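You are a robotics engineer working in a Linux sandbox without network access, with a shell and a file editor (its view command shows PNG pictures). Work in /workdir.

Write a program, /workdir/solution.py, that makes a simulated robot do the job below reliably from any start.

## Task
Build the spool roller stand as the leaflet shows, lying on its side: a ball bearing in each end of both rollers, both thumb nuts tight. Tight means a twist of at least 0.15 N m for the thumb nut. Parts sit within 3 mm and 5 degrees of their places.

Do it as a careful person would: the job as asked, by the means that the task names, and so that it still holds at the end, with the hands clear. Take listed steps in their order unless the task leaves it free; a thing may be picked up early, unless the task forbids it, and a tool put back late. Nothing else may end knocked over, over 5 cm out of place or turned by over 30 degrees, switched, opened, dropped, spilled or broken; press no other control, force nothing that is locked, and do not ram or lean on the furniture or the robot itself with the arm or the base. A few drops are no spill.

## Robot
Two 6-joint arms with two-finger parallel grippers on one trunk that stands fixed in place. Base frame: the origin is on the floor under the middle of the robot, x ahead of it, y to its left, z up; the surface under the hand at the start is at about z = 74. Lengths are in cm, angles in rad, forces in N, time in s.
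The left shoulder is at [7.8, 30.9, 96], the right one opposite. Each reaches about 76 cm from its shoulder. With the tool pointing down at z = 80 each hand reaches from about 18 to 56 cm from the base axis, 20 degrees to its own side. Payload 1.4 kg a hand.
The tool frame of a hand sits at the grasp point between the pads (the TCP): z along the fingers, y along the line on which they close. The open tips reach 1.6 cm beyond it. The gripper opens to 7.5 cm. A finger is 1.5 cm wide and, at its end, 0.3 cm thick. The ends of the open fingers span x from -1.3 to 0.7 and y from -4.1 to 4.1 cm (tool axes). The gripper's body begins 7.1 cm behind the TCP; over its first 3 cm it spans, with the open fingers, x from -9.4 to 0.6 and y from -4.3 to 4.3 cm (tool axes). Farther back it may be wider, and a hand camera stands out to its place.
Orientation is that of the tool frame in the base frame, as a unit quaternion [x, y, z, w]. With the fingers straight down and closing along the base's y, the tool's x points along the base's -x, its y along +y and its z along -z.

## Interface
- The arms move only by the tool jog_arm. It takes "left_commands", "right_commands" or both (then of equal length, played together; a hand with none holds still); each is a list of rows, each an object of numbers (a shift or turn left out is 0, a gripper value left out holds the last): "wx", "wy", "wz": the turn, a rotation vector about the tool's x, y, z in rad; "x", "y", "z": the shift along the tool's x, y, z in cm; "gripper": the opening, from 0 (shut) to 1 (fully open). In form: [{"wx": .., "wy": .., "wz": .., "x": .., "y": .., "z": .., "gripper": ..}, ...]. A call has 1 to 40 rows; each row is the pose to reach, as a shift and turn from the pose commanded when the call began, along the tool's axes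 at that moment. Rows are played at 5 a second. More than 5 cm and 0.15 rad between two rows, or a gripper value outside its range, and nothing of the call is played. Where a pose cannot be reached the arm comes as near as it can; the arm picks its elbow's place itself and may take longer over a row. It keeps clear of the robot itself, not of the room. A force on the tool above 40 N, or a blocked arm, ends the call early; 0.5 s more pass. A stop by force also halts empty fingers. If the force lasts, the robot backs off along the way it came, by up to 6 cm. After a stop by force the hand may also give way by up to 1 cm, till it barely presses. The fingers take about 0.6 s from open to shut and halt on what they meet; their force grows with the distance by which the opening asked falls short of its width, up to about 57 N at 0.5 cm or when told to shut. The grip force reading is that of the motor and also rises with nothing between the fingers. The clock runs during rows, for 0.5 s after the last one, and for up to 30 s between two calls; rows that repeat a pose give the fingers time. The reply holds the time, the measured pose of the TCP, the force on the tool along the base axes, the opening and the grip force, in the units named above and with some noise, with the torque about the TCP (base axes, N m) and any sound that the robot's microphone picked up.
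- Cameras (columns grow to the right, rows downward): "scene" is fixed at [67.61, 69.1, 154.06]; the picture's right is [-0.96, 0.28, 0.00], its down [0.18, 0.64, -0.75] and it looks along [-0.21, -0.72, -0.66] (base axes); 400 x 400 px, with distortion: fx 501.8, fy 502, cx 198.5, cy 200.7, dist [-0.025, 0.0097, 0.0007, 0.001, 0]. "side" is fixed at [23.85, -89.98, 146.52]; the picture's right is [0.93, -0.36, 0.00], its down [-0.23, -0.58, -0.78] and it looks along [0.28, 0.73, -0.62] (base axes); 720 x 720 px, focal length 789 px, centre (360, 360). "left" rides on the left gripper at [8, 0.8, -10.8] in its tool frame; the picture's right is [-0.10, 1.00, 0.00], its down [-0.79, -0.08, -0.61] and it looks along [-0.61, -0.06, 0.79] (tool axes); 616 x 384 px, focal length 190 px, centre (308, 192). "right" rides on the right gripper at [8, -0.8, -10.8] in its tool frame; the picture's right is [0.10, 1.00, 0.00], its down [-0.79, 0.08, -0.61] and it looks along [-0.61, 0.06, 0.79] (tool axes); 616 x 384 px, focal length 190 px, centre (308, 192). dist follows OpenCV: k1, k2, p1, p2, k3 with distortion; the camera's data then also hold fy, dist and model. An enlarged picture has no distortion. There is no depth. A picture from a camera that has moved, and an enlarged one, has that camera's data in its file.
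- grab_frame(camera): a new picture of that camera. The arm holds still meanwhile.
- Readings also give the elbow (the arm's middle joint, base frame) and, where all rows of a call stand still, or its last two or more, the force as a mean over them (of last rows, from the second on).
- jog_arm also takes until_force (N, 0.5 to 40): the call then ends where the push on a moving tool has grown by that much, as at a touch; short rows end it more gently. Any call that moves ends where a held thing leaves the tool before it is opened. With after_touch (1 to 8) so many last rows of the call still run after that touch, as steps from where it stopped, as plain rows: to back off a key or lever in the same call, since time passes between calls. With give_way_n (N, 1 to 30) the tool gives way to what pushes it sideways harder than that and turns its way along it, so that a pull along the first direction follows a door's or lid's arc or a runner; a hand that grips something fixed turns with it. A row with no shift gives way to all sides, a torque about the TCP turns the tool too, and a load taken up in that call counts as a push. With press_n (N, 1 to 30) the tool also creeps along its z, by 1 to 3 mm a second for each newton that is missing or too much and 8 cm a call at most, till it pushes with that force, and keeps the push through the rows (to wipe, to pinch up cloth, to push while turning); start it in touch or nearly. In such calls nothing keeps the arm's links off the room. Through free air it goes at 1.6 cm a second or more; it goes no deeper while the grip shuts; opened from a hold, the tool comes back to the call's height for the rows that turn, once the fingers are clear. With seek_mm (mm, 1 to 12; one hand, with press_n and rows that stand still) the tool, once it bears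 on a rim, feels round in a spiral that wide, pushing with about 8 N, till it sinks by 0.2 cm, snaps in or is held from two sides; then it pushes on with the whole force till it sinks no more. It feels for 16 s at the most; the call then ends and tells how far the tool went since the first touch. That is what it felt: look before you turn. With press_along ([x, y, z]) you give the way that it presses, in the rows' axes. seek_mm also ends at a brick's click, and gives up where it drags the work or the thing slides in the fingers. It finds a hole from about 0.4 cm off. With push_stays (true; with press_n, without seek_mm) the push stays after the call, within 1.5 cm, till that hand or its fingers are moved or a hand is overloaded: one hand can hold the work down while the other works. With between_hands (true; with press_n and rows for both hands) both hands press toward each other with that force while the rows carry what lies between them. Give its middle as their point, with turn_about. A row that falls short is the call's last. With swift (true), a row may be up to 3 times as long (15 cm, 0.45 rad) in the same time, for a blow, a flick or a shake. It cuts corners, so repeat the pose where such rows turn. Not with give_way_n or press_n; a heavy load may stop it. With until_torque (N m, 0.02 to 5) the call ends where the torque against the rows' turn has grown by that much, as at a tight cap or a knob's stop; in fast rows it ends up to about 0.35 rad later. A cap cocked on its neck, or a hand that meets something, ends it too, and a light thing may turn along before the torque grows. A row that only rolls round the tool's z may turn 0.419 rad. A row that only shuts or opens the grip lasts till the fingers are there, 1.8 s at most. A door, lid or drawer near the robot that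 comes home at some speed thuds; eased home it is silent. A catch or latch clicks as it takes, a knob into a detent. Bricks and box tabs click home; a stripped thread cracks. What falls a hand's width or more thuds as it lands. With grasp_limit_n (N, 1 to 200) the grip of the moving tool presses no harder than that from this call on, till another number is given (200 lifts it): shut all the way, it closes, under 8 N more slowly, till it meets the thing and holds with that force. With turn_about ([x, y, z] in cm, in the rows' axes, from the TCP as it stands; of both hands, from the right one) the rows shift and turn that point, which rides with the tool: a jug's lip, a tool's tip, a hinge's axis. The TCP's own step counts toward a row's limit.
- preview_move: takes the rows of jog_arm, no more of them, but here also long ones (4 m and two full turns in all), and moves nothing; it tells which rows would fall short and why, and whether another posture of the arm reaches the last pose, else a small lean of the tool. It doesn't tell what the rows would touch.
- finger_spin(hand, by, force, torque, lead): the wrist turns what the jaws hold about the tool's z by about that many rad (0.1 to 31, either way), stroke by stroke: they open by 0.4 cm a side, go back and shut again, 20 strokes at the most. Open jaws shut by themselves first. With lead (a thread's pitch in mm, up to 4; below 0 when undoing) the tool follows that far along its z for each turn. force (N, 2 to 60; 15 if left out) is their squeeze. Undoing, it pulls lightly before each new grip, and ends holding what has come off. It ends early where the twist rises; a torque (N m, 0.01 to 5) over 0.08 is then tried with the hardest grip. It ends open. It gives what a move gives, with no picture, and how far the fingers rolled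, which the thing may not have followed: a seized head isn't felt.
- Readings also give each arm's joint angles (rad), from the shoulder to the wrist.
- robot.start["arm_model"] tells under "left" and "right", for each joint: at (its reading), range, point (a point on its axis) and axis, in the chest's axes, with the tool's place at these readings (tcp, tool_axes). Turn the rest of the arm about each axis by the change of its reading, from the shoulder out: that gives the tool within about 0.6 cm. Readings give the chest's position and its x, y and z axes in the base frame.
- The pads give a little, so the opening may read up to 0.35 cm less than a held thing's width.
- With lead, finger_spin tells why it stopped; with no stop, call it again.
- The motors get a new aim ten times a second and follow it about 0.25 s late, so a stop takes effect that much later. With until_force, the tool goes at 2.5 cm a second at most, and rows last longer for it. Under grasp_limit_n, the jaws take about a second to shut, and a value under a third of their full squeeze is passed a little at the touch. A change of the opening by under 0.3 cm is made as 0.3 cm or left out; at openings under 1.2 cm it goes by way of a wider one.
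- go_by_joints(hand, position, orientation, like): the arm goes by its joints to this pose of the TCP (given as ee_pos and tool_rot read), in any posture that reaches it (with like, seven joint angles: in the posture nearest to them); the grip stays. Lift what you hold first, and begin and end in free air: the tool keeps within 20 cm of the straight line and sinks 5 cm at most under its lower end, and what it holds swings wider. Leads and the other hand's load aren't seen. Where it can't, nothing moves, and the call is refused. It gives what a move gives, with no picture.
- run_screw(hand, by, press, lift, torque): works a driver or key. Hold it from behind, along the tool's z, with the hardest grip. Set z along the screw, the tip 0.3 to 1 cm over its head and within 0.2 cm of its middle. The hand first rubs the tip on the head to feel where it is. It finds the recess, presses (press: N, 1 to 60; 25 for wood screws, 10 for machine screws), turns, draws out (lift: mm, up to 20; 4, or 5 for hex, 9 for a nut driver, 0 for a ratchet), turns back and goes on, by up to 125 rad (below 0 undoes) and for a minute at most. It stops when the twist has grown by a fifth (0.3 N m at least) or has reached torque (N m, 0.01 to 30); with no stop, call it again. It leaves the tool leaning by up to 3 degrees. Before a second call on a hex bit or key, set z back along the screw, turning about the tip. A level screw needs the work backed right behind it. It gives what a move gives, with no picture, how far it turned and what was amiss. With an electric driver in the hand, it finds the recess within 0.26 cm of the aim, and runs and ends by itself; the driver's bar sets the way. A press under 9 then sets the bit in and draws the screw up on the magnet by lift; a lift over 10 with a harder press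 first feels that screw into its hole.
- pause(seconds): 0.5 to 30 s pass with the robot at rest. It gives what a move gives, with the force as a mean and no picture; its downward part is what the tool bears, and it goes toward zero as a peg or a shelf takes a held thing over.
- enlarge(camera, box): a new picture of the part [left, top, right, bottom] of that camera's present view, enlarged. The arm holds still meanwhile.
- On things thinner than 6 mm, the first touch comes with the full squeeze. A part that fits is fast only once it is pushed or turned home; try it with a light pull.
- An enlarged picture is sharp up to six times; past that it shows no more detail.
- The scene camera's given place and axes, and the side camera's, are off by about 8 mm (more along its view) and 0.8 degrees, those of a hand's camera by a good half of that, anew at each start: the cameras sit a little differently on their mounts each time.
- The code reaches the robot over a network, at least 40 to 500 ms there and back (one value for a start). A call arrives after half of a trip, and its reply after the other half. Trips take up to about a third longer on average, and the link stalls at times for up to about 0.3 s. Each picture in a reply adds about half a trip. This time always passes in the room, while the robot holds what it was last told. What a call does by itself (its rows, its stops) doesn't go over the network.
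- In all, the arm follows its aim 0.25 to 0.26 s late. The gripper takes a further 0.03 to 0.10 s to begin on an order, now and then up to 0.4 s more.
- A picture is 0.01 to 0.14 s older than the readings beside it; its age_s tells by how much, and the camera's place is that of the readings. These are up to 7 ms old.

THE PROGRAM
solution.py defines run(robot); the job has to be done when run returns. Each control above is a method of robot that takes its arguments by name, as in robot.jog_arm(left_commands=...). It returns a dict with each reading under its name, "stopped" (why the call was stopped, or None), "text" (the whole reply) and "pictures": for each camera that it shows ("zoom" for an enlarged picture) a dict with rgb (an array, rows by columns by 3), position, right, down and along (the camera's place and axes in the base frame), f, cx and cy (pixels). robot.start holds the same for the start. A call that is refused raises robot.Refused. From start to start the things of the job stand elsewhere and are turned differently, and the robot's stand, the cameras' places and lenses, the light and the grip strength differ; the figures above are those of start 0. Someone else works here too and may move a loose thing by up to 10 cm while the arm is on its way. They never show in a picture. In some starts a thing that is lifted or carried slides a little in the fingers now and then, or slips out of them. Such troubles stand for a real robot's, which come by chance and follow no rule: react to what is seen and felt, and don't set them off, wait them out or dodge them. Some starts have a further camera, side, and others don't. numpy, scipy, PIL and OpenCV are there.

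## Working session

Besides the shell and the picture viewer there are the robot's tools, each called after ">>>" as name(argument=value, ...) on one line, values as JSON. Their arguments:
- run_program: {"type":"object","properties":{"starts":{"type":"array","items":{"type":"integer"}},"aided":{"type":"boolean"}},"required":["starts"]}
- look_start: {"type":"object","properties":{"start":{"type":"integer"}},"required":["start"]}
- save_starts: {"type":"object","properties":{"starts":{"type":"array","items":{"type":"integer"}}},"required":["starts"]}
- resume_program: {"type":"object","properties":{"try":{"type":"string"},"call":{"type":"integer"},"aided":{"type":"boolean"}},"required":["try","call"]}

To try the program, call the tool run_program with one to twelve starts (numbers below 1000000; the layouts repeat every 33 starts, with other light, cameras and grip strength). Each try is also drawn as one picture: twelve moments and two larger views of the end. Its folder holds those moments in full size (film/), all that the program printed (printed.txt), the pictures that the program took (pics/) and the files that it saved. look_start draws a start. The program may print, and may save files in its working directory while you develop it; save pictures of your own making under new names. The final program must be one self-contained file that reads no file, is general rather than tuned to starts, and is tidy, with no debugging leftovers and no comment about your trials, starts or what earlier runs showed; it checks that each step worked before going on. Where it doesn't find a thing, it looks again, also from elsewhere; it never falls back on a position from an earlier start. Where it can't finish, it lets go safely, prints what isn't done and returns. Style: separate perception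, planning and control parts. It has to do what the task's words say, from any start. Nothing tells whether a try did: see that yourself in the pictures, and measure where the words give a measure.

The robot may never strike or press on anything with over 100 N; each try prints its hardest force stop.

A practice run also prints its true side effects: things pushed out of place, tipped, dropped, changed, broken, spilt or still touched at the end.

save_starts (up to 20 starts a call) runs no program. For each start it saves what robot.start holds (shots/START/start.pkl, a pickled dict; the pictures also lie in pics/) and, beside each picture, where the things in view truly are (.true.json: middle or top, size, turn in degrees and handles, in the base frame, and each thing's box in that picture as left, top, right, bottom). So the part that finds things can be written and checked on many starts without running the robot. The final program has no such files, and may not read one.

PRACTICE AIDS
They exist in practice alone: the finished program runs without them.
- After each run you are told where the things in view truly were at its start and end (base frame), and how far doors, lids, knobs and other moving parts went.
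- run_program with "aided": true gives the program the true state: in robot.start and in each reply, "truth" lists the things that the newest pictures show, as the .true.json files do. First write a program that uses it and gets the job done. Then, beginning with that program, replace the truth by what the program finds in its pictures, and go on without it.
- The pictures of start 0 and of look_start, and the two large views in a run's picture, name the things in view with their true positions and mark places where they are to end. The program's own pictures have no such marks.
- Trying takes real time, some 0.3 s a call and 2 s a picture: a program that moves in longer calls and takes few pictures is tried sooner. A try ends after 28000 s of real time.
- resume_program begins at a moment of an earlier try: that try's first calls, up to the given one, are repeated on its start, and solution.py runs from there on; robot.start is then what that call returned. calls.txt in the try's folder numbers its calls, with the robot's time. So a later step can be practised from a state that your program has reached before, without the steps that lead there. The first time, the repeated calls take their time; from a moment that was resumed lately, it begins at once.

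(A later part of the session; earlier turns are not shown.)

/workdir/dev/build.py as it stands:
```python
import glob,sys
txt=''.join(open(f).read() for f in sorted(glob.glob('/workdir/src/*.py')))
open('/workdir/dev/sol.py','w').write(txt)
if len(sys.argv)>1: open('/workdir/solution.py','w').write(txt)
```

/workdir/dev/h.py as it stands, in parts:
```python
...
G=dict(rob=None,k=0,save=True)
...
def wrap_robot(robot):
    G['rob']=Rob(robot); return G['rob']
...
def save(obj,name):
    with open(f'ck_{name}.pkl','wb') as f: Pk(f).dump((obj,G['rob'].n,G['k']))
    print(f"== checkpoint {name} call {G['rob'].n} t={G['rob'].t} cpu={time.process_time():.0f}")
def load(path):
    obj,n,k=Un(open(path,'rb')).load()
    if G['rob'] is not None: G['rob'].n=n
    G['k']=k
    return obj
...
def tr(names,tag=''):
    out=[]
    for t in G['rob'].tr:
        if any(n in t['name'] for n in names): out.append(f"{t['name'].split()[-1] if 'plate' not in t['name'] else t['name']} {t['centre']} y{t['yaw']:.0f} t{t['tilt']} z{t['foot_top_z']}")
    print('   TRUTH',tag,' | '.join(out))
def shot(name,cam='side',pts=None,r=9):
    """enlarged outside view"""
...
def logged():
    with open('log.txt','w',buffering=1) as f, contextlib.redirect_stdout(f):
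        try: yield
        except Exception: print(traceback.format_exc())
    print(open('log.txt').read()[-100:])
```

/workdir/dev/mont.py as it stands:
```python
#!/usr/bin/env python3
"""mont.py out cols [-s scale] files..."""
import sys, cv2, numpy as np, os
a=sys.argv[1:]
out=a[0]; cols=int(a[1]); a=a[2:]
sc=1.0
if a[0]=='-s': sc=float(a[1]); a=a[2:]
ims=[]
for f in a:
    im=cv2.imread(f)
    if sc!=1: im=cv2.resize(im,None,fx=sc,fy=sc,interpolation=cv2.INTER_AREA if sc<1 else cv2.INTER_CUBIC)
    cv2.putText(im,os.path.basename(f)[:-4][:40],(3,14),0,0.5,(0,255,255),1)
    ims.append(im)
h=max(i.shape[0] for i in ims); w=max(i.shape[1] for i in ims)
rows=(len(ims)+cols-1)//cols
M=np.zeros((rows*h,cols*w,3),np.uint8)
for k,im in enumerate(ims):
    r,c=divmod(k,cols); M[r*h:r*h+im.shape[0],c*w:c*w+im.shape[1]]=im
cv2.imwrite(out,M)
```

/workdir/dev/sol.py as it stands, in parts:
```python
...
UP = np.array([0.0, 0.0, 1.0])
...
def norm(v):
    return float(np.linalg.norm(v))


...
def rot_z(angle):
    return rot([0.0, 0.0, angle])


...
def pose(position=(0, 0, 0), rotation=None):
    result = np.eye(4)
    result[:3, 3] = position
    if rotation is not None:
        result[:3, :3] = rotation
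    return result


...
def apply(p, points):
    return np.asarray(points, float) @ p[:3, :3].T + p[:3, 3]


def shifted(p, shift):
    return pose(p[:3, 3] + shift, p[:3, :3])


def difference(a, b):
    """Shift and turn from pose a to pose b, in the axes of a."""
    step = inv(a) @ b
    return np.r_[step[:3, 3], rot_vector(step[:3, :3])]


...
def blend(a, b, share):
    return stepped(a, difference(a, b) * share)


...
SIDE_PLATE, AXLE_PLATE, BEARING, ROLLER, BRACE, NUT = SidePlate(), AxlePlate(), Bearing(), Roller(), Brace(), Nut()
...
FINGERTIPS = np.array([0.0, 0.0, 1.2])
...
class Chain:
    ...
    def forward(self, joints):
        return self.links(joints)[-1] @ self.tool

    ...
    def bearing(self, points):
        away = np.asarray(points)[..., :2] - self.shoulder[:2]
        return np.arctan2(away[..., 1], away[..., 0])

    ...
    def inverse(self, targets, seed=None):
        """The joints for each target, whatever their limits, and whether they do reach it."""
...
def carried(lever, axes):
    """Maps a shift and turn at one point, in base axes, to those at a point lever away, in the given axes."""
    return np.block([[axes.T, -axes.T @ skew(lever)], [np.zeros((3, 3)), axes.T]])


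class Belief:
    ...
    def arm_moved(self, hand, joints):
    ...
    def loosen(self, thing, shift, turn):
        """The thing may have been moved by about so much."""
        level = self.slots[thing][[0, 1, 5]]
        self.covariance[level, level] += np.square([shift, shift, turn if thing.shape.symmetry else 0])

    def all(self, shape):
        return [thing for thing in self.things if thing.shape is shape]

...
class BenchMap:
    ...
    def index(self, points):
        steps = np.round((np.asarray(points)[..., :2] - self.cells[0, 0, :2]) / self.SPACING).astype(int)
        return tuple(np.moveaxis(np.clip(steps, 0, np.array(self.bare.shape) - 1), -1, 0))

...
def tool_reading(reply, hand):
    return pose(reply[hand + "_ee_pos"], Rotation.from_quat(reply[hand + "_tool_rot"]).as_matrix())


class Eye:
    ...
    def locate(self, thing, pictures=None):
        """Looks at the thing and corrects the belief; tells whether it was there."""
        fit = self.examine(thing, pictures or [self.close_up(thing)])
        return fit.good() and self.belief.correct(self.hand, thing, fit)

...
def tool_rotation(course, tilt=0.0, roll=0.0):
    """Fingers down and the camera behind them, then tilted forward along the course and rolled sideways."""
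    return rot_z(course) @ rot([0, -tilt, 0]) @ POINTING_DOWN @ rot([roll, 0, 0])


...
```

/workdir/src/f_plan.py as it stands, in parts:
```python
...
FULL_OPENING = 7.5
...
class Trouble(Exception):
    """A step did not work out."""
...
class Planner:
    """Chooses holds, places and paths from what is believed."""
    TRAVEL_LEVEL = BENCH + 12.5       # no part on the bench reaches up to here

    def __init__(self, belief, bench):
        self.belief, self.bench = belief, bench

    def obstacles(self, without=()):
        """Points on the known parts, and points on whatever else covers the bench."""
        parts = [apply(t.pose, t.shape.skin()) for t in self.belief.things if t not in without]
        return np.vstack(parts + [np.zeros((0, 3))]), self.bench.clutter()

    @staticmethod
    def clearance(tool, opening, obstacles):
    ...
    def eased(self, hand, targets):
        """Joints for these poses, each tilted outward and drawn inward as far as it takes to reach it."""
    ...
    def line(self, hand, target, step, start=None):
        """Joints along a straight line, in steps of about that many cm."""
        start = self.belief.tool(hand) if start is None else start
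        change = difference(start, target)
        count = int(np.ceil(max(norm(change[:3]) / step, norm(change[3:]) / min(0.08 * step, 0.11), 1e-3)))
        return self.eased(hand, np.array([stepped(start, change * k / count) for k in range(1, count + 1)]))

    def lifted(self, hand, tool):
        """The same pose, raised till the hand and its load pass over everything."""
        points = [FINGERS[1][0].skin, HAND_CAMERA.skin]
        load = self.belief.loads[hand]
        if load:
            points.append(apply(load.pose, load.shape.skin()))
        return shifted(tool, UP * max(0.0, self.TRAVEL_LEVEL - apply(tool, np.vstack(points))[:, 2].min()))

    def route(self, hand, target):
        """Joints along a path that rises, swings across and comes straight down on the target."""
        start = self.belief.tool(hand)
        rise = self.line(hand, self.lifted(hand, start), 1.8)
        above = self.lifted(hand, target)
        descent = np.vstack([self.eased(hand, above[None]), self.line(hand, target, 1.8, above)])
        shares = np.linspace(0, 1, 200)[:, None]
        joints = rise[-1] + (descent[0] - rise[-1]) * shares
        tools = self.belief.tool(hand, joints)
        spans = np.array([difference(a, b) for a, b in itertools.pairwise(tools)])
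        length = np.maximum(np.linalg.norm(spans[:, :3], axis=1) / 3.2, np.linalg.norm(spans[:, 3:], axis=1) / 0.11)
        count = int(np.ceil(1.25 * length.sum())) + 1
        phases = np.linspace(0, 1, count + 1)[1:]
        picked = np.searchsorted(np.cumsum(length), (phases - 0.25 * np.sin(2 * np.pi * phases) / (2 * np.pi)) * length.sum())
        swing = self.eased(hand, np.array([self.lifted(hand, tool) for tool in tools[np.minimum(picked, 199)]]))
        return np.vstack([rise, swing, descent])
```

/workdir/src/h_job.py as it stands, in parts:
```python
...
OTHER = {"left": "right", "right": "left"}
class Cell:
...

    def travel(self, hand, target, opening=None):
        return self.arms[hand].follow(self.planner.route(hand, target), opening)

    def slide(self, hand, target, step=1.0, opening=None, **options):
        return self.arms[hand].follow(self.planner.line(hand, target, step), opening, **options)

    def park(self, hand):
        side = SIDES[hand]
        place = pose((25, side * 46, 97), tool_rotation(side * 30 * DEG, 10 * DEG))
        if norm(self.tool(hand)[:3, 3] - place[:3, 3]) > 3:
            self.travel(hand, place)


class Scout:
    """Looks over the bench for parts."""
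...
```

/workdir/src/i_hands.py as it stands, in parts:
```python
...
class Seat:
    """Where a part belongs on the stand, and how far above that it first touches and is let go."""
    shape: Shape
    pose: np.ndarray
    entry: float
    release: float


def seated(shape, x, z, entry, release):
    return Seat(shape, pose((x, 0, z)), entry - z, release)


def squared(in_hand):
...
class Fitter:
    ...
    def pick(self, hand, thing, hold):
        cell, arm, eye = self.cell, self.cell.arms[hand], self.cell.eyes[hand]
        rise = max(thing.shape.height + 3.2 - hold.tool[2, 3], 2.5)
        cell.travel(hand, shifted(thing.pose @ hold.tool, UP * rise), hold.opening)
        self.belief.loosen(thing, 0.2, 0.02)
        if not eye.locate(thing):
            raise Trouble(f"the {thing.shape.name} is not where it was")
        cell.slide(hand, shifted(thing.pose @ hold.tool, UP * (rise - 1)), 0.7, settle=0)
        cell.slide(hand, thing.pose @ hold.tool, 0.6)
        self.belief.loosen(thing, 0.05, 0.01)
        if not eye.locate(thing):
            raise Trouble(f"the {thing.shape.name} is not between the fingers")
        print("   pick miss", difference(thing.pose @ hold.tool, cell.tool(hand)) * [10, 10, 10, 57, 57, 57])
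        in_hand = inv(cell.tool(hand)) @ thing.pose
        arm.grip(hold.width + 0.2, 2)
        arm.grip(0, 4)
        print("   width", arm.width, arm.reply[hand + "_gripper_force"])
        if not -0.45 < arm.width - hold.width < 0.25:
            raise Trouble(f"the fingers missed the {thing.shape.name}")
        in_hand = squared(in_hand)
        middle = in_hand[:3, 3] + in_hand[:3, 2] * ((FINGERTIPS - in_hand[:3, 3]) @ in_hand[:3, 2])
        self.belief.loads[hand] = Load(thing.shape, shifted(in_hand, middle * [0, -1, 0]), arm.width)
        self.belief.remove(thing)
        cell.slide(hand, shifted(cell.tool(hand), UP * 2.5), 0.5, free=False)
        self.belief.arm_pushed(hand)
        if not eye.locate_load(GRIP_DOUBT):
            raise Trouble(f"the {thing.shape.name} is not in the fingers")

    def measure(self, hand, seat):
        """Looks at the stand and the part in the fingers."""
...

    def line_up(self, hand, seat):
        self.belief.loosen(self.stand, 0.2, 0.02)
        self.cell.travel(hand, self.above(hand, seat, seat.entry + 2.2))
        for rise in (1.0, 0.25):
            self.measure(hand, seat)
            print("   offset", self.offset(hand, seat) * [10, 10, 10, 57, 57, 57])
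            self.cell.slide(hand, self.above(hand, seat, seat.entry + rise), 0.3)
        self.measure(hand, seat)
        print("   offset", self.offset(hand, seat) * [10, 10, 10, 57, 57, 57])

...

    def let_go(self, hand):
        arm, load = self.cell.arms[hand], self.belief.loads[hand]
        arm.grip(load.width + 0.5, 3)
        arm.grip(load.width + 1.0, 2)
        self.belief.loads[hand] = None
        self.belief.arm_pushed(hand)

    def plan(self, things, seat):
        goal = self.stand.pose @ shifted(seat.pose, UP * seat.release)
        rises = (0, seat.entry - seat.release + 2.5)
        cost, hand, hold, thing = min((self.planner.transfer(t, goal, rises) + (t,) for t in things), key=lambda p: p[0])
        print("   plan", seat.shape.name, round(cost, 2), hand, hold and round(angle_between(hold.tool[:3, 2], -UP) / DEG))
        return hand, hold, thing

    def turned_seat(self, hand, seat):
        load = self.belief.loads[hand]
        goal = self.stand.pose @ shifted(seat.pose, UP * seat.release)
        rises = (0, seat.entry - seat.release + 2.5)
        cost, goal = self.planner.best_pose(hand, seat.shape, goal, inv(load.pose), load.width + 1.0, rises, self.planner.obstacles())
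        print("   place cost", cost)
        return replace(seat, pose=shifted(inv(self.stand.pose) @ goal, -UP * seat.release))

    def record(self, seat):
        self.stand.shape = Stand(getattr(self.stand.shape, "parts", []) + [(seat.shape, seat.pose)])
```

```bash
cd /workdir
cat > src/g_arm.py <<'E'


# ======================================================================================
# Control: one arm and its gripper
# ======================================================================================

class Arm:
    """Plays paths of joint angles, leading each joint by what its friction held it back at the last arrival."""
    ROW_KEYS = ("x", "y", "z", "wx", "wy", "wz")
    ROWS_PER_CALL = 40

    def __init__(self, robot, hand, belief):
        self.robot, self.hand, self.belief = robot, hand, belief
        self.chain = belief.chains[hand]
        self.command = tool_reading(robot.start, hand)
        self.lead = np.array([0.001, 0.003, 0.006, -0.011, 0.006, 0.01])
        self.reply = robot.start

    @property
    def joints(self):
        return self.belief.joints[self.hand]

    @property
    def width(self):
        return self.belief.openings[self.hand]

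    def take_reply(self, reply):
        self.reply = reply
        self.belief.arm_moved(self.hand, self.chain.inverse(tool_reading(reply, self.hand), self.joints)[0])
        self.belief.openings[self.hand] = float(reply[self.hand + "_width"])

    def send(self, commands, opening=None, **options):
        """Plays commanded poses; tells whether all of them were played."""
        commands = self.in_small_steps(commands)
        for first in range(0, len(commands), self.ROWS_PER_CALL):
            chunk = commands[first:first + self.ROWS_PER_CALL]
            rows = [dict(zip(self.ROW_KEYS, map(float, difference(self.command, c)))) for c in chunk]
            if opening is not None:
                rows = [dict(row, gripper=float(np.clip(opening / FULL_OPENING, 0, 1))) for row in rows]
            self.take_reply(self.robot.jog_arm(**{self.hand + "_commands": rows}, **options))
            if self.reply["stopped"] or "out of reach" in self.reply["text"]:
                self.command = tool_reading(self.reply, self.hand)
                return False
            self.command = chunk[-1]
        return True

    def in_small_steps(self, commands):
        result = []
        for before, after in itertools.pairwise([self.command, *commands]):
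            change = difference(before, after)
            count = int(max(norm(change[:3]) / 4.6, norm(change[3:]) / 0.14)) + 1
            result += [blend(before, after, k / count) for k in range(1, count + 1)]
        return result

    def follow(self, path, opening=None, settle=1, **options):
        commands = np.clip(np.vstack([path] + [path[-1:]] * settle) + self.lead, self.chain.low + 0.002, self.chain.high - 0.002)
        return self.send(list(self.chain.forward(commands)), opening, **options)

    def arrive(self, path, opening=None):
        """Follows a path that ends in free air, and learns how far the joints stay behind."""
        if not self.follow(path, opening):
            return False
        lead = self.lead + path[-1] - self.joints
        if np.abs(lead).max() > 0.05:
            print("   RESYNC", lead)
            self.command = self.chain.forward(self.joints + self.lead)
            return False
        self.lead = lead
        return True

    def grip(self, opening, rows=4):
        """Moves the fingers alone."""
        return self.send([self.command] * rows, opening)
E
python3 - <<'E'
p='/workdir/src/f_plan.py'; s=open(p).read()
a=s.index("    def route(self, hand, target):")
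s=s[:a]+'''    def route(self, hand, target):
        """Joints along a path that rises, swings across and comes straight down on the target."""
        start = self.belief.tool(hand)
        rise = self.line(hand, self.lifted(hand, start), 1.8)
        gate = shifted(target, UP * self.RUN_IN)
        above = self.lifted(hand, gate)
        descent = np.vstack([self.eased(hand, above[None]), self.line(hand, gate, 1.8, above)])
        shares = np.linspace(0, 1, 200)[:, None]
        joints = rise[-1] + (descent[0] - rise[-1]) * shares
        tools = self.belief.tool(hand, joints)
        spans = np.array([difference(a, b) for a, b in itertools.pairwise(tools)])
        length = np.maximum(np.linalg.norm(spans[:, :3], axis=1) / 3.2, np.linalg.norm(spans[:, 3:], axis=1) / 0.11)
        count = int(np.ceil(1.25 * length.sum())) + 1
        phases = np.linspace(0, 1, count + 1)[1:]
        picked = np.searchsorted(np.cumsum(length), (phases - 0.25 * np.sin(2 * np.pi * phases) / (2 * np.pi)) * length.sum())
        swing = self.eased(hand, np.array([self.lifted(hand, tool) for tool in tools[np.minimum(picked, 199)]]))
        return np.vstack([rise, swing, descent, self.run_in(hand, self.eased(hand, target[None])[0], self.BACK_OFF)])

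    def run_in(self, hand, goal, back_off):
        """The last stretch to a goal, on which each joint moves the same way every time and so takes up its play."""
        gate = self.eased(hand, shifted(self.belief.tool(hand, goal), UP * self.RUN_IN)[None])[0]
        drops, sides = np.array([[1, 1, 1, 0.8, 0.55, 0.3, 0.1, 0], [1, 1, 1, 0.6, 0.25, 0, 0, 0]])[..., None]
        return goal + (gate - goal) * drops - back_off * sides

    def correction(self, hand, target, point):
        """A hop that brings a point on the tool to where the target has it, sparing the sticky wrist if it can."""
        joints = self.belief.joints[hand]
        change = self.eased(hand, target[None])[0] - joints
        if np.abs(change[4:]).max() > 0.009:
            return self.run_in(hand, joints + change, self.BACK_OFF)
        tool, motion = self.belief.chains[hand].motion(joints)
        effect = np.diag([1, 1, 1, 3, 3, 3]) @ carried(tool[:3, :3] @ point, np.eye(3)) @ motion
        change[:4] += np.linalg.lstsq(effect[:, :4], effect[:, 4:] @ change[4:], rcond=None)[0]
        change[4:] = 0
        return self.run_in(hand, joints + change, self.BACK_OFF * [1, 0, 0, 0, 0, 0])
'''
s=s.replace('''reaches up to here
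''','''reaches up to here
    RUN_IN = 0.9
    BACK_OFF = np.array([0.011, 0, 0, 0, 0.03, 0.04])
''')
open(p,'w').write(s)
p='/workdir/src/h_job.py'; s=open(p).read()
a=s.index("    def travel(self"); b=s.index("    def park(")
s=s[:a]+'''    def travel(self, hand, target, opening=None):
        for _ in range(3):
            if self.arms[hand].arrive(self.planner.route(hand, target), opening):
                return
        raise Trouble(f"the {hand} arm did not get to its place")

    def nudge(self, hand, target, point=FINGERTIPS):
        if not self.arms[hand].arrive(self.planner.correction(hand, target, point)):
            raise Trouble(f"the {hand} arm was held up")

    def slide(self, hand, target, step=1.0, opening=None, **options):
        return self.arms[hand].follow(self.planner.line(hand, target, step), opening, **options)

'''+s[b:]
open(p,'w').write(s)
p='/workdir/src/i_hands.py'; s=open(p).read()
a=s.index("        cell.slide(hand, shifted(thing.pose @ hold.tool, UP * (rise - 1))"); b=s.index("        self.belief.loosen(thing, 0.05")
s=s[:a]+'''        cell.nudge(hand, shifted(thing.pose @ hold.tool, UP * (rise - 0.9)))
        cell.slide(hand, shifted(cell.tool(hand), UP * ((thing.pose @ hold.tool)[2, 3] - cell.tool(hand)[2, 3])), 0.5)
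'''+s[b:]
s=s.replace("UP * 2.5), 0.5, free=False)","UP * 3.0), 0.5)")
a=s.index("    def line_up("); b=s.index("    def let_go(")
s=s[:a]+'''    def miss(self, hand, seat):
        """How far the part's worst point is beside its way down."""
        offset = self.offset(hand, seat)
        return np.hypot(offset[0], abs(offset[1]) + abs(offset[5]) * seat.span)

    def line_up(self, hand, seat):
        for _ in range(6):
            self.cell.nudge(hand, self.above(hand, seat, seat.entry + 0.35), self.belief.loads[hand].pose[:3, 3])
            self.measure(hand, seat)
            print("   offset", self.offset(hand, seat) * [10, 10, 10, 57, 57, 57], self.cell.arms[hand].lead * 1e3)
            if self.miss(hand, seat) < 0.06:
                return

    def lower(self, hand, seat, rise, step):
        """Goes straight down till the part is so far above its seat; gives how far it stayed short."""
        self.cell.slide(hand, shifted(self.cell.tool(hand), UP * (rise - self.offset(hand, seat)[2])), step)
        print("   lowered", rise, self.offset(hand, seat) * [10, 10, 10, 57, 57, 57], self.cell.arms[hand].reply[hand + "_force"])
        return self.offset(hand, seat)[2] - rise

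    def insert(self, hand, seat):
        self.belief.loosen(self.stand, 0.2, 0.02)
        self.cell.travel(hand, self.above(hand, seat, seat.entry + 1.5))
        self.measure(hand, seat)
        print("   first ", self.offset(hand, seat) * [10, 10, 10, 57, 57, 57], self.cell.arms[hand].lead * 1e3)
        for _ in range(4):
            self.line_up(hand, seat)
            if self.lower(hand, seat, seat.entry - 0.5, 0.12) < 0.17:
                if seat.entry - seat.release > 2.5:
                    self.lower(hand, seat, seat.release + 1.1, 0.5)
                self.lower(hand, seat, seat.release, 0.12)
                self.belief.loosen(self.stand, 0.1, 0.01)
                self.measure(hand, seat)
                print("   seated", self.offset(hand, seat) * [10, 10, 10, 57, 57, 57])
                if self.offset(hand, seat)[2] < seat.release + 0.3:
                    return
            self.lower(hand, seat, seat.entry + 1.2, 0.4)
            self.belief.loosen(self.stand, 0.2, 0.02)
            self.measure(hand, seat)
        raise Trouble(f"the {seat.shape.name} does not go in")

'''+s[b:]
s=s.replace('''    release: float

''','''    release: float

    @property
    def span(self):
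        return {SIDE_PLATE: 5.2, BRACE: 1.5}.get(self.shape, 0.0)

''')
open(p,'w').write(s)
E
python3 dev/build.py
cat > solution.py <<'E'
import sys,os,pickle; sys.path.insert(0,'/workdir/dev')
import h as H, sol as S, numpy as np
def run(robot):
  with H.logged():
    rob=H.wrap_robot(robot); cell,F=H.load('/workdir/runs/013_start10/ck_step1.pkl'); b=cell.belief; stand=F.stand
    for a in cell.arms.values(): a.lead=np.array([0.001, 0.003, 0.006, -0.011, 0.006, 0.01])
    for k,seat in enumerate([S.seated(S.BRACE,0,0.1,0.8,-.1),S.seated(S.ROLLER,-5.2,1.0,10.15,-.1),S.seated(S.ROLLER,5.2,1.0,10.15,-.1),
                 S.seated(S.BEARING,-5.2,7.7,10.15,0.75),S.seated(S.BEARING,5.2,7.7,10.15,0.75),S.seated(S.SIDE_PLATE,0,8.5,10.15,-.1)]):
        H.save((cell,F),'step%d'%k)
        nm=seat.shape.name
        hand,hold,thing=F.plan(b.all(seat.shape),seat); cell.park(S.OTHER[hand])
        F.pick(hand,thing,hold)
        seat=F.turned_seat(hand,seat)
        F.insert(hand,seat)
        F.let_go(hand); F.record(seat)
        cell.slide(hand,cell.planner.lifted(hand,cell.tool(hand)),1.2)
        b.loosen(stand,0.3,0.03); cell.eyes[hand].locate(stand); H.tr([nm,'axle']); H.shot('done',pts=stand.place+[0,0,6])
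    H.save((cell,F),'plate')
E
```

```text
(no output)
```

>>> resume_program(try="013_start10", call=195, aided=true)

```text
start 10: the program ran to its end; ended at 712 s after 201 calls; force stops 0; side effects: sr cheek is still touched; picture: runs/017_start10/film.png
truly, at the start (base frame, cm): axle plate middle [35.2, -3.2, 79.0], turned -61.0 degrees; ball bearing middle [34.7, 32.8, 75.9], turned -97.0 degrees; flanged roller middle [53.5, 11.5, 77.7], turned 169.0 degrees; ball bearing middle [33.4, 22.5, 75.9], turned -97.0 degrees; ball bearing middle [34.0, 27.6, 75.9], turned -97.0 degrees; flanged roller middle [44.8, 36.3, 77.7], turned 14.0 degrees; ball bearing middle [32.8, 17.3, 75.9], turned -97.0 degrees; cross brace middle [54.9, -34.5, 79.0], turned -63.0 degrees; side plate middle [52.1, -19.4, 75.6], turned -88.0 degrees; thumb nut middle [38.3, -20.4, 74.7], turned -29.0 degrees; thumb nut middle [27.4, -18.7, 74.7], turned 50.0 degrees; peg board middle [33.7, 25.1, 75.1], turned -97.0 degrees; plate rest middle [52.1, -19.4, 74.6], turned -88.0 degrees; brace holder middle [54.9, -34.5, 74.6], turned -63.0 degrees
truly, at the end (base frame, cm): axle plate middle [35.4, -3.5, 79.0], turned -61.0 degrees; ball bearing middle [32.9, 1.0, 75.3], turned -151.0 degrees; flanged roller middle [37.9, -8.1, 78.7], turned 134.0 degrees; ball bearing middle [37.9, -8.1, 82.1], turned -167.0 degrees; ball bearing middle [32.9, 1.0, 82.1], turned -137.0 degrees; flanged roller middle [32.9, 1.0, 78.7], turned -47.0 degrees; ball bearing middle [37.9, -8.1, 75.3], turned -122.0 degrees; cross brace middle [35.4, -3.5, 78.6], turned -61.0 degrees; side plate middle [35.4, -3.5, 83.1], turned -62.0 degrees; thumb nut middle [38.3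, -20.4, 74.7], turned -29.0 degrees; thumb nut middle [27.4, -18.7, 74.7], turned 50.0 degrees; plate rest middle [52.2, -19.4, 74.6], turned -88.0 degrees; peg board middle [34.0, 25.1, 75.1], turned -97.0 degrees; leaflet middle [73.0, 1.8, 87.3], turned -77.0 degrees; brace holder middle [55.0, -34.5, 74.6], turned -63.0 degrees
sure
    raise Trouble("the stand is not where it was")
sol.Trouble: the stand is not where it was
```

```bash
cd /workdir && cat runs/017_start10/log.txt | cut -c1-200 | grep -v "^   fit" 
```

```text
== checkpoint step0 call 195 t=376.6 cpu=1
   plan cross brace 0.06 right 15
   pick miss [-0.18 -1.34 -1.32 -0.08  0.03  0.08]
   width 4.1 54.8
   place cost 0.011327090587371877
   first  [ 0.27  0.74 21.43 -0.02  0.07  0.12] [  0.44   0.15   7.15 -13.16   5.47   6.66]
   offset [ 1.68  0.21 10.66 -0.08 -0.15 -0.  ] [  2.96  -1.23   9.46 -14.83   4.06   7.93]
   offset [-0.14  0.57 11.47  0.32 -0.08  0.23] [  2.85   4.14   4.52 -10.14   3.98   8.18]
   offset [-0.08  0.17  9.96  0.1  -0.14  0.18] [ 2.18  3.66  2.42 -6.8   3.99  7.46]
   lowered 0.20000000000000007 [ 0.09  0.78  2.6   0.18 -0.28  0.17] [0.3, -0.3, 0.6]
   lowered -0.1 [ 0.13  0.62 -0.63  0.17 -0.26  0.04] [0.4, 0.0, 3.3]
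   seated [-0.27  0.06 -0.83 -0.35 -0.24  0.23]
   TRUTH  axle plate [35.2, -3.2, 79.0] y-62 t0 z[74.0, 84.1] | brace [35.2, -3.2, 78.6] y-62 t0 z[74.1, 83.2]
== checkpoint step1 call 226 t=424.7 cpu=4
   plan roller 0.0 left 15
   pick miss [ 0.24 -0.06  0.52  0.11 -0.18 -0.15]
   width 3.67 55.0
   place cost 0.00041652198035482054
   first  [ -3.24   1.85 102.75  -0.01   0.63  -0.25] [  0.3   -0.26   3.23 -10.08   5.45   7.71]
   offset [ 0.27  0.36 95.7  -0.1  -0.24  0.04] [  0.35   1.01   4.32 -11.27   5.09   6.16]
   lowered 8.65 [ 0.81 -0.68 87.15 -0.11 -0.46  0.02] [-0.8, 0.5, 1.0]
   lowered 1.0 [-0.05 -0.87 10.86 -0.   -0.13 -0.16] [0.1, 0.4, 1.4]
   lowered -0.1 [-0.88 -0.27 -0.14  0.19 -0.03  0.02] [-0.1, 0.8, 2.3]
   seated [-0.01 -0.02  0.52  0.14 -0.08 -0.02]
   TRUTH  axle plate [35.2, -3.2, 79.0] y-62 t0 z[74.0, 84.1] | roller [53.5, 11.5, 77.7] y169 t0 z[74.0, 81.4] | roller [32.8, 1.3, 78.7] y-47 t0 z[75.0, 82.4]
== checkpoint step2 call 252 t=477.6 cpu=7
   plan roller 0.05 left 20
   pick miss [-1.17  0.15 -1.74  0.07 -0.68  0.  ]
   width 3.67 55.2
   place cost 1.4493777770096437e-05
   first  [ 0.71  0.35 98.56 -0.25 -1.07 -0.14] [ -0.59  -6.97   5.39 -10.06   4.15   6.98]
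   offset [ 0.65 -1.13 94.73 -0.28  0.06  0.26] [ 0.53 -1.37 -5.77 -4.6   1.11  2.69]
   offset [ -1.83  -0.4  100.12  -0.33   0.5    0.14] [  1.25   0.78   6.63 -12.02   0.27   4.31]
   offset [-0.89  0.21 95.43 -0.35  0.12  0.09] [  0.73  -1.32  11.42 -12.57   0.78   4.12]
   offset [ 1.04  0.21 93.18 -0.39 -0.18  0.14] [ -0.28  -1.64   6.72 -10.58   0.35   2.43]
   offset [ 0.2  -0.26 94.6  -0.39 -0.15  0.2 ] [  0.59  -4.52  11.39 -15.65   0.52   2.05]
   lowered 8.65 [-0.15 -0.29 86.77 -0.38 -0.15  0.2 ] [2.2, -1.4, 0.3]
   lowered 1.0 [-0.28  0.1  13.01 -0.33  0.14  0.18] [0.1, 0.5, 1.5]
   lowered -0.1 [-0.51 -0.35  1.17 -0.32  0.14  0.18] [0.5, 0.1, 1.2]
   seated [-0.68  0.06  1.86 -0.27  0.16  0.16]
   TRUTH  axle plate [35.2, -3.2, 79.0] y-62 t0 z[74.0, 84.1] | roller [37.7, -7.8, 78.7] y133 t0 z[75.0, 82.4] | roller [32.8, 1.3, 78.7] y-47 t0 z[75.0, 82.4]
== checkpoint step3 call 289 t=535.2 cpu=10
   plan bearing 1.27 left 10
   pick miss [ 0.   -0.49  0.14  0.02  0.13 -0.11]
   width 2.07 55.2
   place cost 1.3519222521658498
   first  [-0.73 -0.95 39.87 -0.02 -0.55  0.07] [  1.6    3.92   5.95 -10.69   9.14   7.59]
   offset [ 0.1  -0.34 26.84  0.33  0.02 -0.14] [ 1.34  6.26 -1.29 -2.67  6.33  8.31]
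   lowered 1.9500000000000002 [-0.19  0.32 19.42  0.25  0.23 -0.12] [-0.4, 0.4, 2.1]
   lowered 0.75 [ 0.06  0.46  8.57  0.15  0.19 -0.11] [-0.5, 0.4, 1.0]
   seated [-0.32  0.75  9.22  1.02  0.09 -0.04]
   TRUTH  axle plate [35.2, -3.2, 79.0] y-62 t0 z[74.0, 84.1] | bearing [32.8, 1.3, 75.3] y-152 t0 z[74.9, 75.7] | bearing [33.6, 22.5, 75.9] y-97 t0 z[75.6, 76.3] | bearing [32.8, 1.3, 82.1] y-137 t0
== checkpoint step4 call 313 t=577.0 cpu=14
   plan bearing 1.3 left 10
   pick miss [-0.17  0.68  0.42 -0.2   0.27 -0.34]
   width 2.07 54.5
   place cost 1.3991851846591927
   first  [ 0.15  0.61 37.35 -0.36  0.11 -0.19] [  0.82  -4.23  12.65 -13.28   4.05   6.77]
   offset [ 0.55 -0.6  24.63 -0.42  0.37 -0.03] [-0.69 -3.77  1.01 -3.43  0.91  3.19]
   offset [-0.07 -0.07 29.03 -0.05  0.24 -0.06] [-1.64 -0.8  -2.63 -2.96 -0.61  3.55]
   lowered 1.9500000000000002 [-1.1   0.81 22.86  0.2   0.28 -0.06] [1.2, 0.0, 1.2]
   lowered 3.6500000000000004 [-3.39  4.74 39.9   0.92  0.65 -0.04] [-4.0, 4.5, -1.9]
   offset [-2.79 -0.14 31.34  0.06  0.48  0.28] [  1.01  -9.89  26.96 -22.76  -1.28   2.26]
   offset [ 0.52 -1.05 25.5  -0.19  0.28 -0.02] [ 2.   -2.82  7.67 -9.36  1.12  2.26]
   offset [-0.02  1.52 31.65 -0.13  0.5  -0.06] [  0.65  -7.09  27.28 -23.99  -1.45   1.17]
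   offset [ 1.28 -0.07 24.5  -0.11 -0.27 -0.39] [ -0.04  -8.69  17.27 -16.03   3.59   7.69]
   offset [-0.87 -1.28 26.48 -0.04 -0.16  0.17] [  2.73 -10.61  15.72 -14.54   3.23   2.79]
   offset [ 0.69 -0.33 26.69 -0.06  0.2  -0.07] [ 1.17 -1.59 -6.51  0.2   0.14  3.11]
   lowered 1.9500000000000002 [ 0.72  0.47 21.01  0.21  0.21  0.01] [3.3, -2.4, 0.4]
   lowered 0.75 [ 0.5   1.13 12.52  0.41  0.33 -0.14] [0.5, -0.7, 1.6]
   seated [ 0.33  0.56 13.03  0.25  0.32 -0.17]
   lowered 3.6500000000000004 [-0.66  3.2  35.86  0.72  0.42 -0.17] [0.8, -0.1, -1.4]
   offset [-1.15  0.15 30.81  0.17  0.2  -0.38] [  2.8   -5.15   9.41 -11.01   2.31   2.84]
   offset [ 0.26  0.12 29.35 -0.01  0.26 -0.45] [  2.13  -1.1    8.45 -12.29   0.3    0.45]
   lowered 1.9500000000000002 [ 0.32  0.64 19.69  0.09  0.15 -0.62] [1.4, -1.9, 0.5]
   lowered 0.75 [ 0.84  0.58  7.44  0.15  0.25 -0.61] [1.3, -0.8, 0.2]
   seated [ 0.48  0.62  8.    0.65  0.15 -0.53]
   TRUTH  axle plate [35.4, -3.5, 79.0] y-61 t0 z[74.0, 84.1] | bearing [32.9, 1.0, 75.3] y-151 t0 z[74.9, 75.6] | bearing [37.9, -8.1, 82.1] y-167 t0 z[81.7, 82.5] | bearing [32.9, 1.0, 82.1] y-137 t
== checkpoint step5 call 375 t=663.6 cpu=20
   plan side plate 0.51 right 10
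   pick miss [-0.57  0.33 -0.63 -0.08  0.01  0.1 ]
   width 4.9 54.5
   place cost 0.24292240568040682
   first  [ 3.01  1.26 29.08  0.1  -0.16 -0.04] [ 3.88 -0.7   4.22 -7.84 12.61 15.4 ]
   offset [ 0.12  0.22 19.75  0.28 -0.21 -0.06] [ 4.05 -0.19  3.44 -4.95 11.7   7.98]
   lowered 1.1500000000000004 [-0.25  0.22 12.78  0.19 -0.28 -0.04] [-0.1, -0.6, 1.1]
   lowered -0.1 [ 0.04  0.58  0.61  0.2  -0.28 -0.04] [0.9, -1.2, 0.3]
Traceback (most recent call last):
  File "/workdir/dev/h.py", line 99, in logged
    try: yield
         ^^^^^
  File "solution.py", line 14, in run
    F.insert(hand,seat)
    ~~~~~~~~^^^^^^^^^^^
  File "/workdir/dev/sol.py", line 1637, in insert
    self.measure(hand, seat)
    ~~~~~~~~~~~~^^^^^^^^^^^^
  File "/workdir/dev/sol.py", line 1598, in measure
    raise Trouble("the stand is not where it was")
sol.Trouble: the stand is not where it was
```

```bash
cd /workdir && cat > solution.py <<'E'
import sys,os,pickle; sys.path.insert(0,'/workdir/dev')
import h as H, sol as S, numpy as np
def run(robot):
  with H.logged():
    H.G.update(verbose=False,save=False)
    rob=H.wrap_robot(robot); cell,F=H.load('/workdir/runs/017_start10/ck_step1.pkl'); b=cell.belief; stand=F.stand; hand='left'
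    arm=cell.arms[hand]; ch=arm.chain; cell.park('right')
    for P,tilt in (((37.7,-7.8,87.5),10),((37,12,87.5),10)):
        T=S.pose(P,S.tool_rotation(ch.bearing(np.array(P)),tilt*S.DEG)); cell.travel(hand,T,2); goal=cell.planner.eased(hand,T[None])[0]
        u=cell.planner.eased(hand,S.shifted(T,S.UP)[None])[0]-goal; print(goal,u*1e3); R=S.rot_z(ch.bearing(np.array(P)))
        def rep(tag):
            e=arm.joints-goal; t=ch.forward(arm.joints); g=ch.forward(goal)
            print(tag.ljust(8),np.round(e*1e3,1),np.round((S.apply(t,[0,0,1.2])-S.apply(g,[0,0,1.2]))@R*10,1))
        B=np.array([.011,0,0,0,0,0])
        for tag,dr,sd,settle in (('hop',[.9,.9,.9,.72,.5,.27,.09,0],[1,1,1,.6,.25,0,0,0],1),
             ('slow',[.7,1.4,1.4,1.4]+list(np.linspace(1.3,0,11)),[.5,1,1,1,.8,.6,.4,.2]+[0]*7,1),
             ('ease',[.7,1.4,1.4,1.4,1.1,.8,.6,.45,.32,.22,.14,.08,.04,0],[.5,1,1,1,.8,.6,.4,.2]+[0]*6,1),
             ('abrupt',[.8,1.6,1.6,1.6,1.2,.8,.4,0],[.5,1,1,1,.75,.5,.25,0],3)):
            for k in range(7):
                arm.follow(goal+np.outer(dr,u)-np.outer(sd,B),settle=settle); rep(tag)
E
```

```text
(no output)
```

>>> resume_program(try="017_start10", call=226)

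```text
start 10: the program ran to its end; ended at 630 s after 59 calls; force stops 0; side effects: none; picture: runs/018_start10/film.png
truly, at the start (base frame, cm): axle plate middle [35.2, -3.2, 79.0], turned -61.0 degrees; ball bearing middle [34.7, 32.8, 75.9], turned -97.0 degrees; flanged roller middle [53.5, 11.5, 77.7], turned 169.0 degrees; ball bearing middle [33.4, 22.5, 75.9], turned -97.0 degrees; ball bearing middle [34.0, 27.6, 75.9], turned -97.0 degrees; flanged roller middle [44.8, 36.3, 77.7], turned 14.0 degrees; ball bearing middle [32.8, 17.3, 75.9], turned -97.0 degrees; cross brace middle [54.9, -34.5, 79.0], turned -63.0 degrees; side plate middle [52.1, -19.4, 75.6], turned -88.0 degrees; thumb nut middle [38.3, -20.4, 74.7], turned -29.0 degrees; thumb nut middle [27.4, -18.7, 74.7], turned 50.0 degrees; peg board middle [33.7, 25.1, 75.1], turned -97.0 degrees; plate rest middle [52.1, -19.4, 74.6], turned -88.0 degrees; brace holder middle [54.9, -34.5, 74.6], turned -63.0 degrees
truly, at the end (base frame, cm): axle plate middle [35.2, -3.2, 79.0], turned -62.0 degrees; ball bearing middle [32.8, 1.4, 75.3], turned -152.0 degrees; flanged roller middle [53.5, 11.5, 77.7], turned 169.0 degrees; ball bearing middle [33.6, 22.5, 75.9], turned -97.0 degrees; ball bearing middle [34.2, 27.6, 75.9], turned -97.0 degrees; flanged roller middle [44.8, 36.3, 77.7], turned 14.0 degrees; ball bearing middle [37.7, -7.8, 75.3], turned -123.0 degrees; cross brace middle [35.2, -3.2, 78.6], turned -62.0 degrees; side plate middle [52.1, -19.4, 75.6], turned -88.0 degrees; thumb nut middle [38.3, -20.4, 74.7], turned -29.0 degrees; thumb nut middle [27.4, -18.7, 74.7], turned 50.0 degrees; peg board middle [33.9, 25.0, 75.1], turned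 -97.0 degrees; leaflet middle [73.0, 1.8, 87.3], turned -77.0 degrees; plate rest middle [52.1, -19.4, 74.6], turned -88.0 degrees; brace holder middle [55.0, -34.5, 74.6], turned -63.0 degrees
 1.7 -1.9 -0.5  0.9  6.8  6.7] [0.1 0.3 0.8]
abrupt   [ 1.8  0.6 -1.6 -0.5  6.8  6.8] [0.6 0.2 0.2]
```

```bash
cd /workdir && cat runs/018_start10/log.txt | cut -c1-200 | grep -v "^   fit" 
```

```text
[ 0.89  1.05  0.63  1.28  1.61 -0.05] [ -0.26  14.57 -68.09  53.49  -0.04  -0.26]
hop      [-1.4  0.4  6.1 -2.7  3.9  4.9] [-0.7  1.2 -1.7]
hop      [-1.4 -0.1 -0.6  1.8  2.9  4.9] [-0.3  1.   0.2]
hop      [ -2.2   5.9 -16.1  11.3   2.9   5.8] [0.1 1.4 1.2]
hop      [-2.3 -5.1 17.4 -8.6  3.9  5.7] [-1.3  1.6 -1.9]
hop      [-0.9 -2.5  6.4 -2.7  3.   5.4] [-0.5  0.8 -0.4]
hop      [ -1.9  -9.5  26.1 -15.5   3.    6.2] [-1.1  1.2 -2. ]
hop      [ -1.6  -9.   23.5 -13.5   3.1   6.5] [-1.   1.1 -1.6]
slow     [-0.8 -7.  15.7 -7.6  3.   5.4] [-0.9  0.7 -0.6]
slow     [-1.3 -2.   2.3 -0.9  3.7  4.9] [-0.1  1.1  0.4]
slow     [-1.   2.4 -6.2  4.9  3.   5.3] [-0.1  0.8  0.4]
slow     [ -0.8   4.7 -13.8   8.4   3.8   5.3] [0.5 0.9 1.2]
slow     [ -0.8  10.8 -12.7  10.1   4.3   5.5] [-0.8  0.9 -2. ]
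slow     [-1.9  1.3 10.7 -6.4  3.   4.5] [-0.9  1.3 -3.3]
slow     [ -1.4  -8.3  27.5 -15.4   3.9   4.9] [-1.5  1.2 -2.9]
ease     [ -1.2  -6.8  21.  -10.5   4.    5. ] [-1.4  1.1 -2. ]
ease     [ -1.4 -11.4  28.6 -16.    2.9   4.8] [-1.3  1.  -1.7]
ease     [ -1.7 -11.   27.3 -15.3   3.    6.4] [-1.3  1.1 -1.6]
ease     [-2.2 -3.1  0.6  0.9  1.9  5.9] [-0.1  1.2  1.3]
ease     [ -1.6   5.4 -16.7  12.5   2.9   4.7] [0.  1.1 1.6]
ease     [ -1.2  -6.4  22.1 -14.6   3.    5.1] [-0.7  0.9 -2.5]
ease     [-2.3 -2.3  5.9 -0.7  1.9  4. ] [-0.9  1.4 -0.4]
abrupt   [-1.9 -3.3  6.6 -2.2  2.8  4.4] [-0.6  1.2 -0.1]
abrupt   [-2.3 -1.9 15.1 -7.7  3.1  5.8] [-1.3  1.5 -2.9]
abrupt   [-1.4  1.6 -4.2  3.8  2.9  4.9] [-0.2  1.   0.3]
abrupt   [-2.2 -3.6 16.5 -9.2  4.   5.8] [-1.   1.6 -2.4]
abrupt   [ -2.3  11.7 -18.9  12.6   3.1   5.9] [-0.1  1.4 -0.9]
abrupt   [ -1.5   9.9 -13.3   7.2   4.1   6.5] [ 0.2  1.2 -1.4]
abrupt   [-2.1  2.5  7.2 -2.3  2.4  6.2] [-1.3  1.2 -3. ]
[ 0.55  0.41  1.73  0.83  1.61 -0.05] [ -0.28 -12.06 -24.37  36.41  -0.05  -0.28]
hop      [ 1.2 -3.2  0.3  0.3  2.5  2.7] [ 0.1 -0.1  1. ]
hop      [ 3.4 -1.9 -0.5  0.9  6.9  6.5] [ 0.1 -0.3  0.8]
hop      [ 4.4 -2.2 -1.4  1.9  6.9  5. ] [ 0.2 -0.6  1.1]
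hop      [ 3.3 -0.7 -3.6  2.7  6.9  6.4] [ 0.6 -0.3  1.1]
hop      [-0.4  0.2 -4.8  2.9  6.4  4.7] [0.9 1.1 1.1]
hop      [ 2.1 -1.3  0.2 -0.5  6.7  5.2] [0.2 0.2 0.4]
hop      [ 1.6 -1.2 -1.7  1.2  6.8  6.7] [0.4 0.3 0.8]
slow     [ 3.  -4.3 -2.1  2.9  7.3  6. ] [ 0.4 -0.   2. ]
slow     [ 0.9 -1.5 -3.2  3.1  6.7  5.9] [0.4 0.6 1.3]
slow     [ 3.  -3.7 -0.9  1.1  7.3  6. ] [ 0.4 -0.   1.5]
slow     [ 2.5 -3.6  0.6 -0.5  7.2  5.5] [0.3 0.1 1.1]
slow     [ 0.6 -3.   3.5 -2.2  6.6  5.6] [-0.3  0.7  0.2]
slow     [ 1.9 -4.4  0.5  0.4  7.3  6.8] [0.2 0.3 1.4]
slow     [ 2.3 -1.8 -3.9  4.7  8.8  7.1] [0.3 0.4 1.6]
ease     [ 1.   0.1 -7.1  7.8  8.1  5.9] [0.4 0.8 1.7]
ease     [ 1.6 -0.5 -6.8  7.6  6.3  6.7] [0.4 0.2 1.8]
ease     [ 5.9  1.7 -7.7  7.1  8.8  8.9] [ 0.6 -1.   1.3]
ease     [  1.2   3.2 -12.5  12.    7.6   6.3] [0.8 0.6 1.9]
ease     [ 2.5  3.2 -7.8  9.4  7.2  5.7] [-0.1  0.1  0.8]
ease     [ 2.  -2.5 -4.   4.8  6.8  7. ] [0.3 0.2 1.8]
ease     [ 2.7  3.2 -9.1  8.7  7.7  5.8] [0.6 0.1 1.1]
abrupt   [ 2.5  1.1 -0.7  0.4  8.4  7.4] [ 0.   0.3 -0.2]
abrupt   [ 0.6 -2.5  1.6 -0.7  6.6  5.6] [-0.1  0.7  0.5]
abrupt   [ 3.9 -2.9  3.  -3.1  9.6  8.6] [ 0.1 -0.1  0.4]
abrupt   [ 2.5 -0.4  0.6 -1.8  6.8  5.6] [0.3 0.  0. ]
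abrupt   [ 2.2  0.9 -3.3  3.2  8.3  7.1] [0.2 0.4 0.5]
abrupt   [ 1.7 -1.9 -0.5  0.9  6.8  6.7] [0.1 0.3 0.8]
abrupt   [ 1.8  0.6 -1.6 -0.5  6.8  6.8] [0.6 0.2 0.2]
```

```bash
cd /workdir && grep "fit" runs/017_start10/log.txt | tail -12 | cut -c1-170; ls runs/017_start10/f | tail -22 | tr '\n' ' '; python3 dev/mont.py view/x.png 4 -s 0.75 $(ls runs/017_start10/f/*.jpg | tail -20 | grep -v done)
```

```text
   fit 243 [370] bearing     42/ 43 at [37.91 -8.05 82.44] d [ 0.    0.02 -0.01] [ 0.47 -0.19 -0.  ] sd [0.04 0.3  0.3 ]
   fit 244 [370] axle plate  59/ 70 at [35.45 -3.42 73.94] d [-0.01 -0.04 -0.06] [-0.09  0.05 -0.09] sd [0.19 0.18 0.12]
   fit 245 [374] axle plate  63/ 79 at [35.48 -3.54 74.01] d [ 0.11 -0.07  0.01] [-0.11 -0.05 -0.07] sd [0.38 0.38 0.17]
   fit 247 [379] side plate 216/216 at [ 52.08 -19.46  75.13] d [ 0.   -0.05 -0.04] [-0.08 -0.57  0.12] sd [0.3  0.29 0.18]
   fit 248 [382] side plate 213/216 at [ 52.11 -19.39  75.16] d [ 0.01 -0.01 -0.01] [ 0.06 -0.07  0.03] sd [0.15 0.13 0.11]
   fit 249 [386] side plate 166/183 at [ 52.06 -19.35  77.5 ] d [-0.06 -0.01  0.15] [ 0.09  0.25 -0.05] sd [0.3  0.04 0.3 ]
   fit 250 [389] side plate 171/183 at [35.54 -3.58 85.45] d [-0.   -0.    0.01] [ 0.25  0.04 -0.03] sd [0.3  0.04 0.3 ]
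   fit 251 [389] axle plate  22/ 22 at [35.29 -3.37 74.04] d [-0.21 -0.15  0.04] [ 0.01  0.04 -0.04] sd [0.38 0.4  0.15]
   fit 252 [392] side plate 181/183 at [35.36 -3.41 84.51] d [0. 0. 0.] [ 0.21 -0.03  0.01] sd [0.3  0.04 0.3 ]
   fit 253 [392] axle plate  26/ 26 at [35.35 -3.41 74.03] d [-0.    0.01  0.03] [ 0.06 -0.01  0.09] sd [0.1  0.12 0.12]
   fit 254 [396] side plate 148/151 at [35.37 -3.39 82.56] d [-0.  0. -0.] [-0.04  0.03 -0.03] sd [0.3  0.04 0.3 ]
   fit 255 [396] axle plate  17/ 17 at [35.33 -3.42 74.01] d [-0.    0.01  0.01] [ 0.01  0.   -0.01] sd [0.16 0.18 0.12]
240_1_axle.jpg 240_axle.jpg 241_bearing.jpg 242_1_axle.jpg 242_axle.jpg 243_bearing.jpg 244_1_axle.jpg 244_axle.jpg 245_axle.jpg 246_done.jpg 247_side.jpg 248_side.jpg 249_side.jpg 250_side.jpg 251_1_axle.jpg 251_axle.jpg 252_side.jpg 253_1_axle.jpg 253_axle.jpg 254_side.jpg 255_1_axle.jpg 255_axle.jpg 
```

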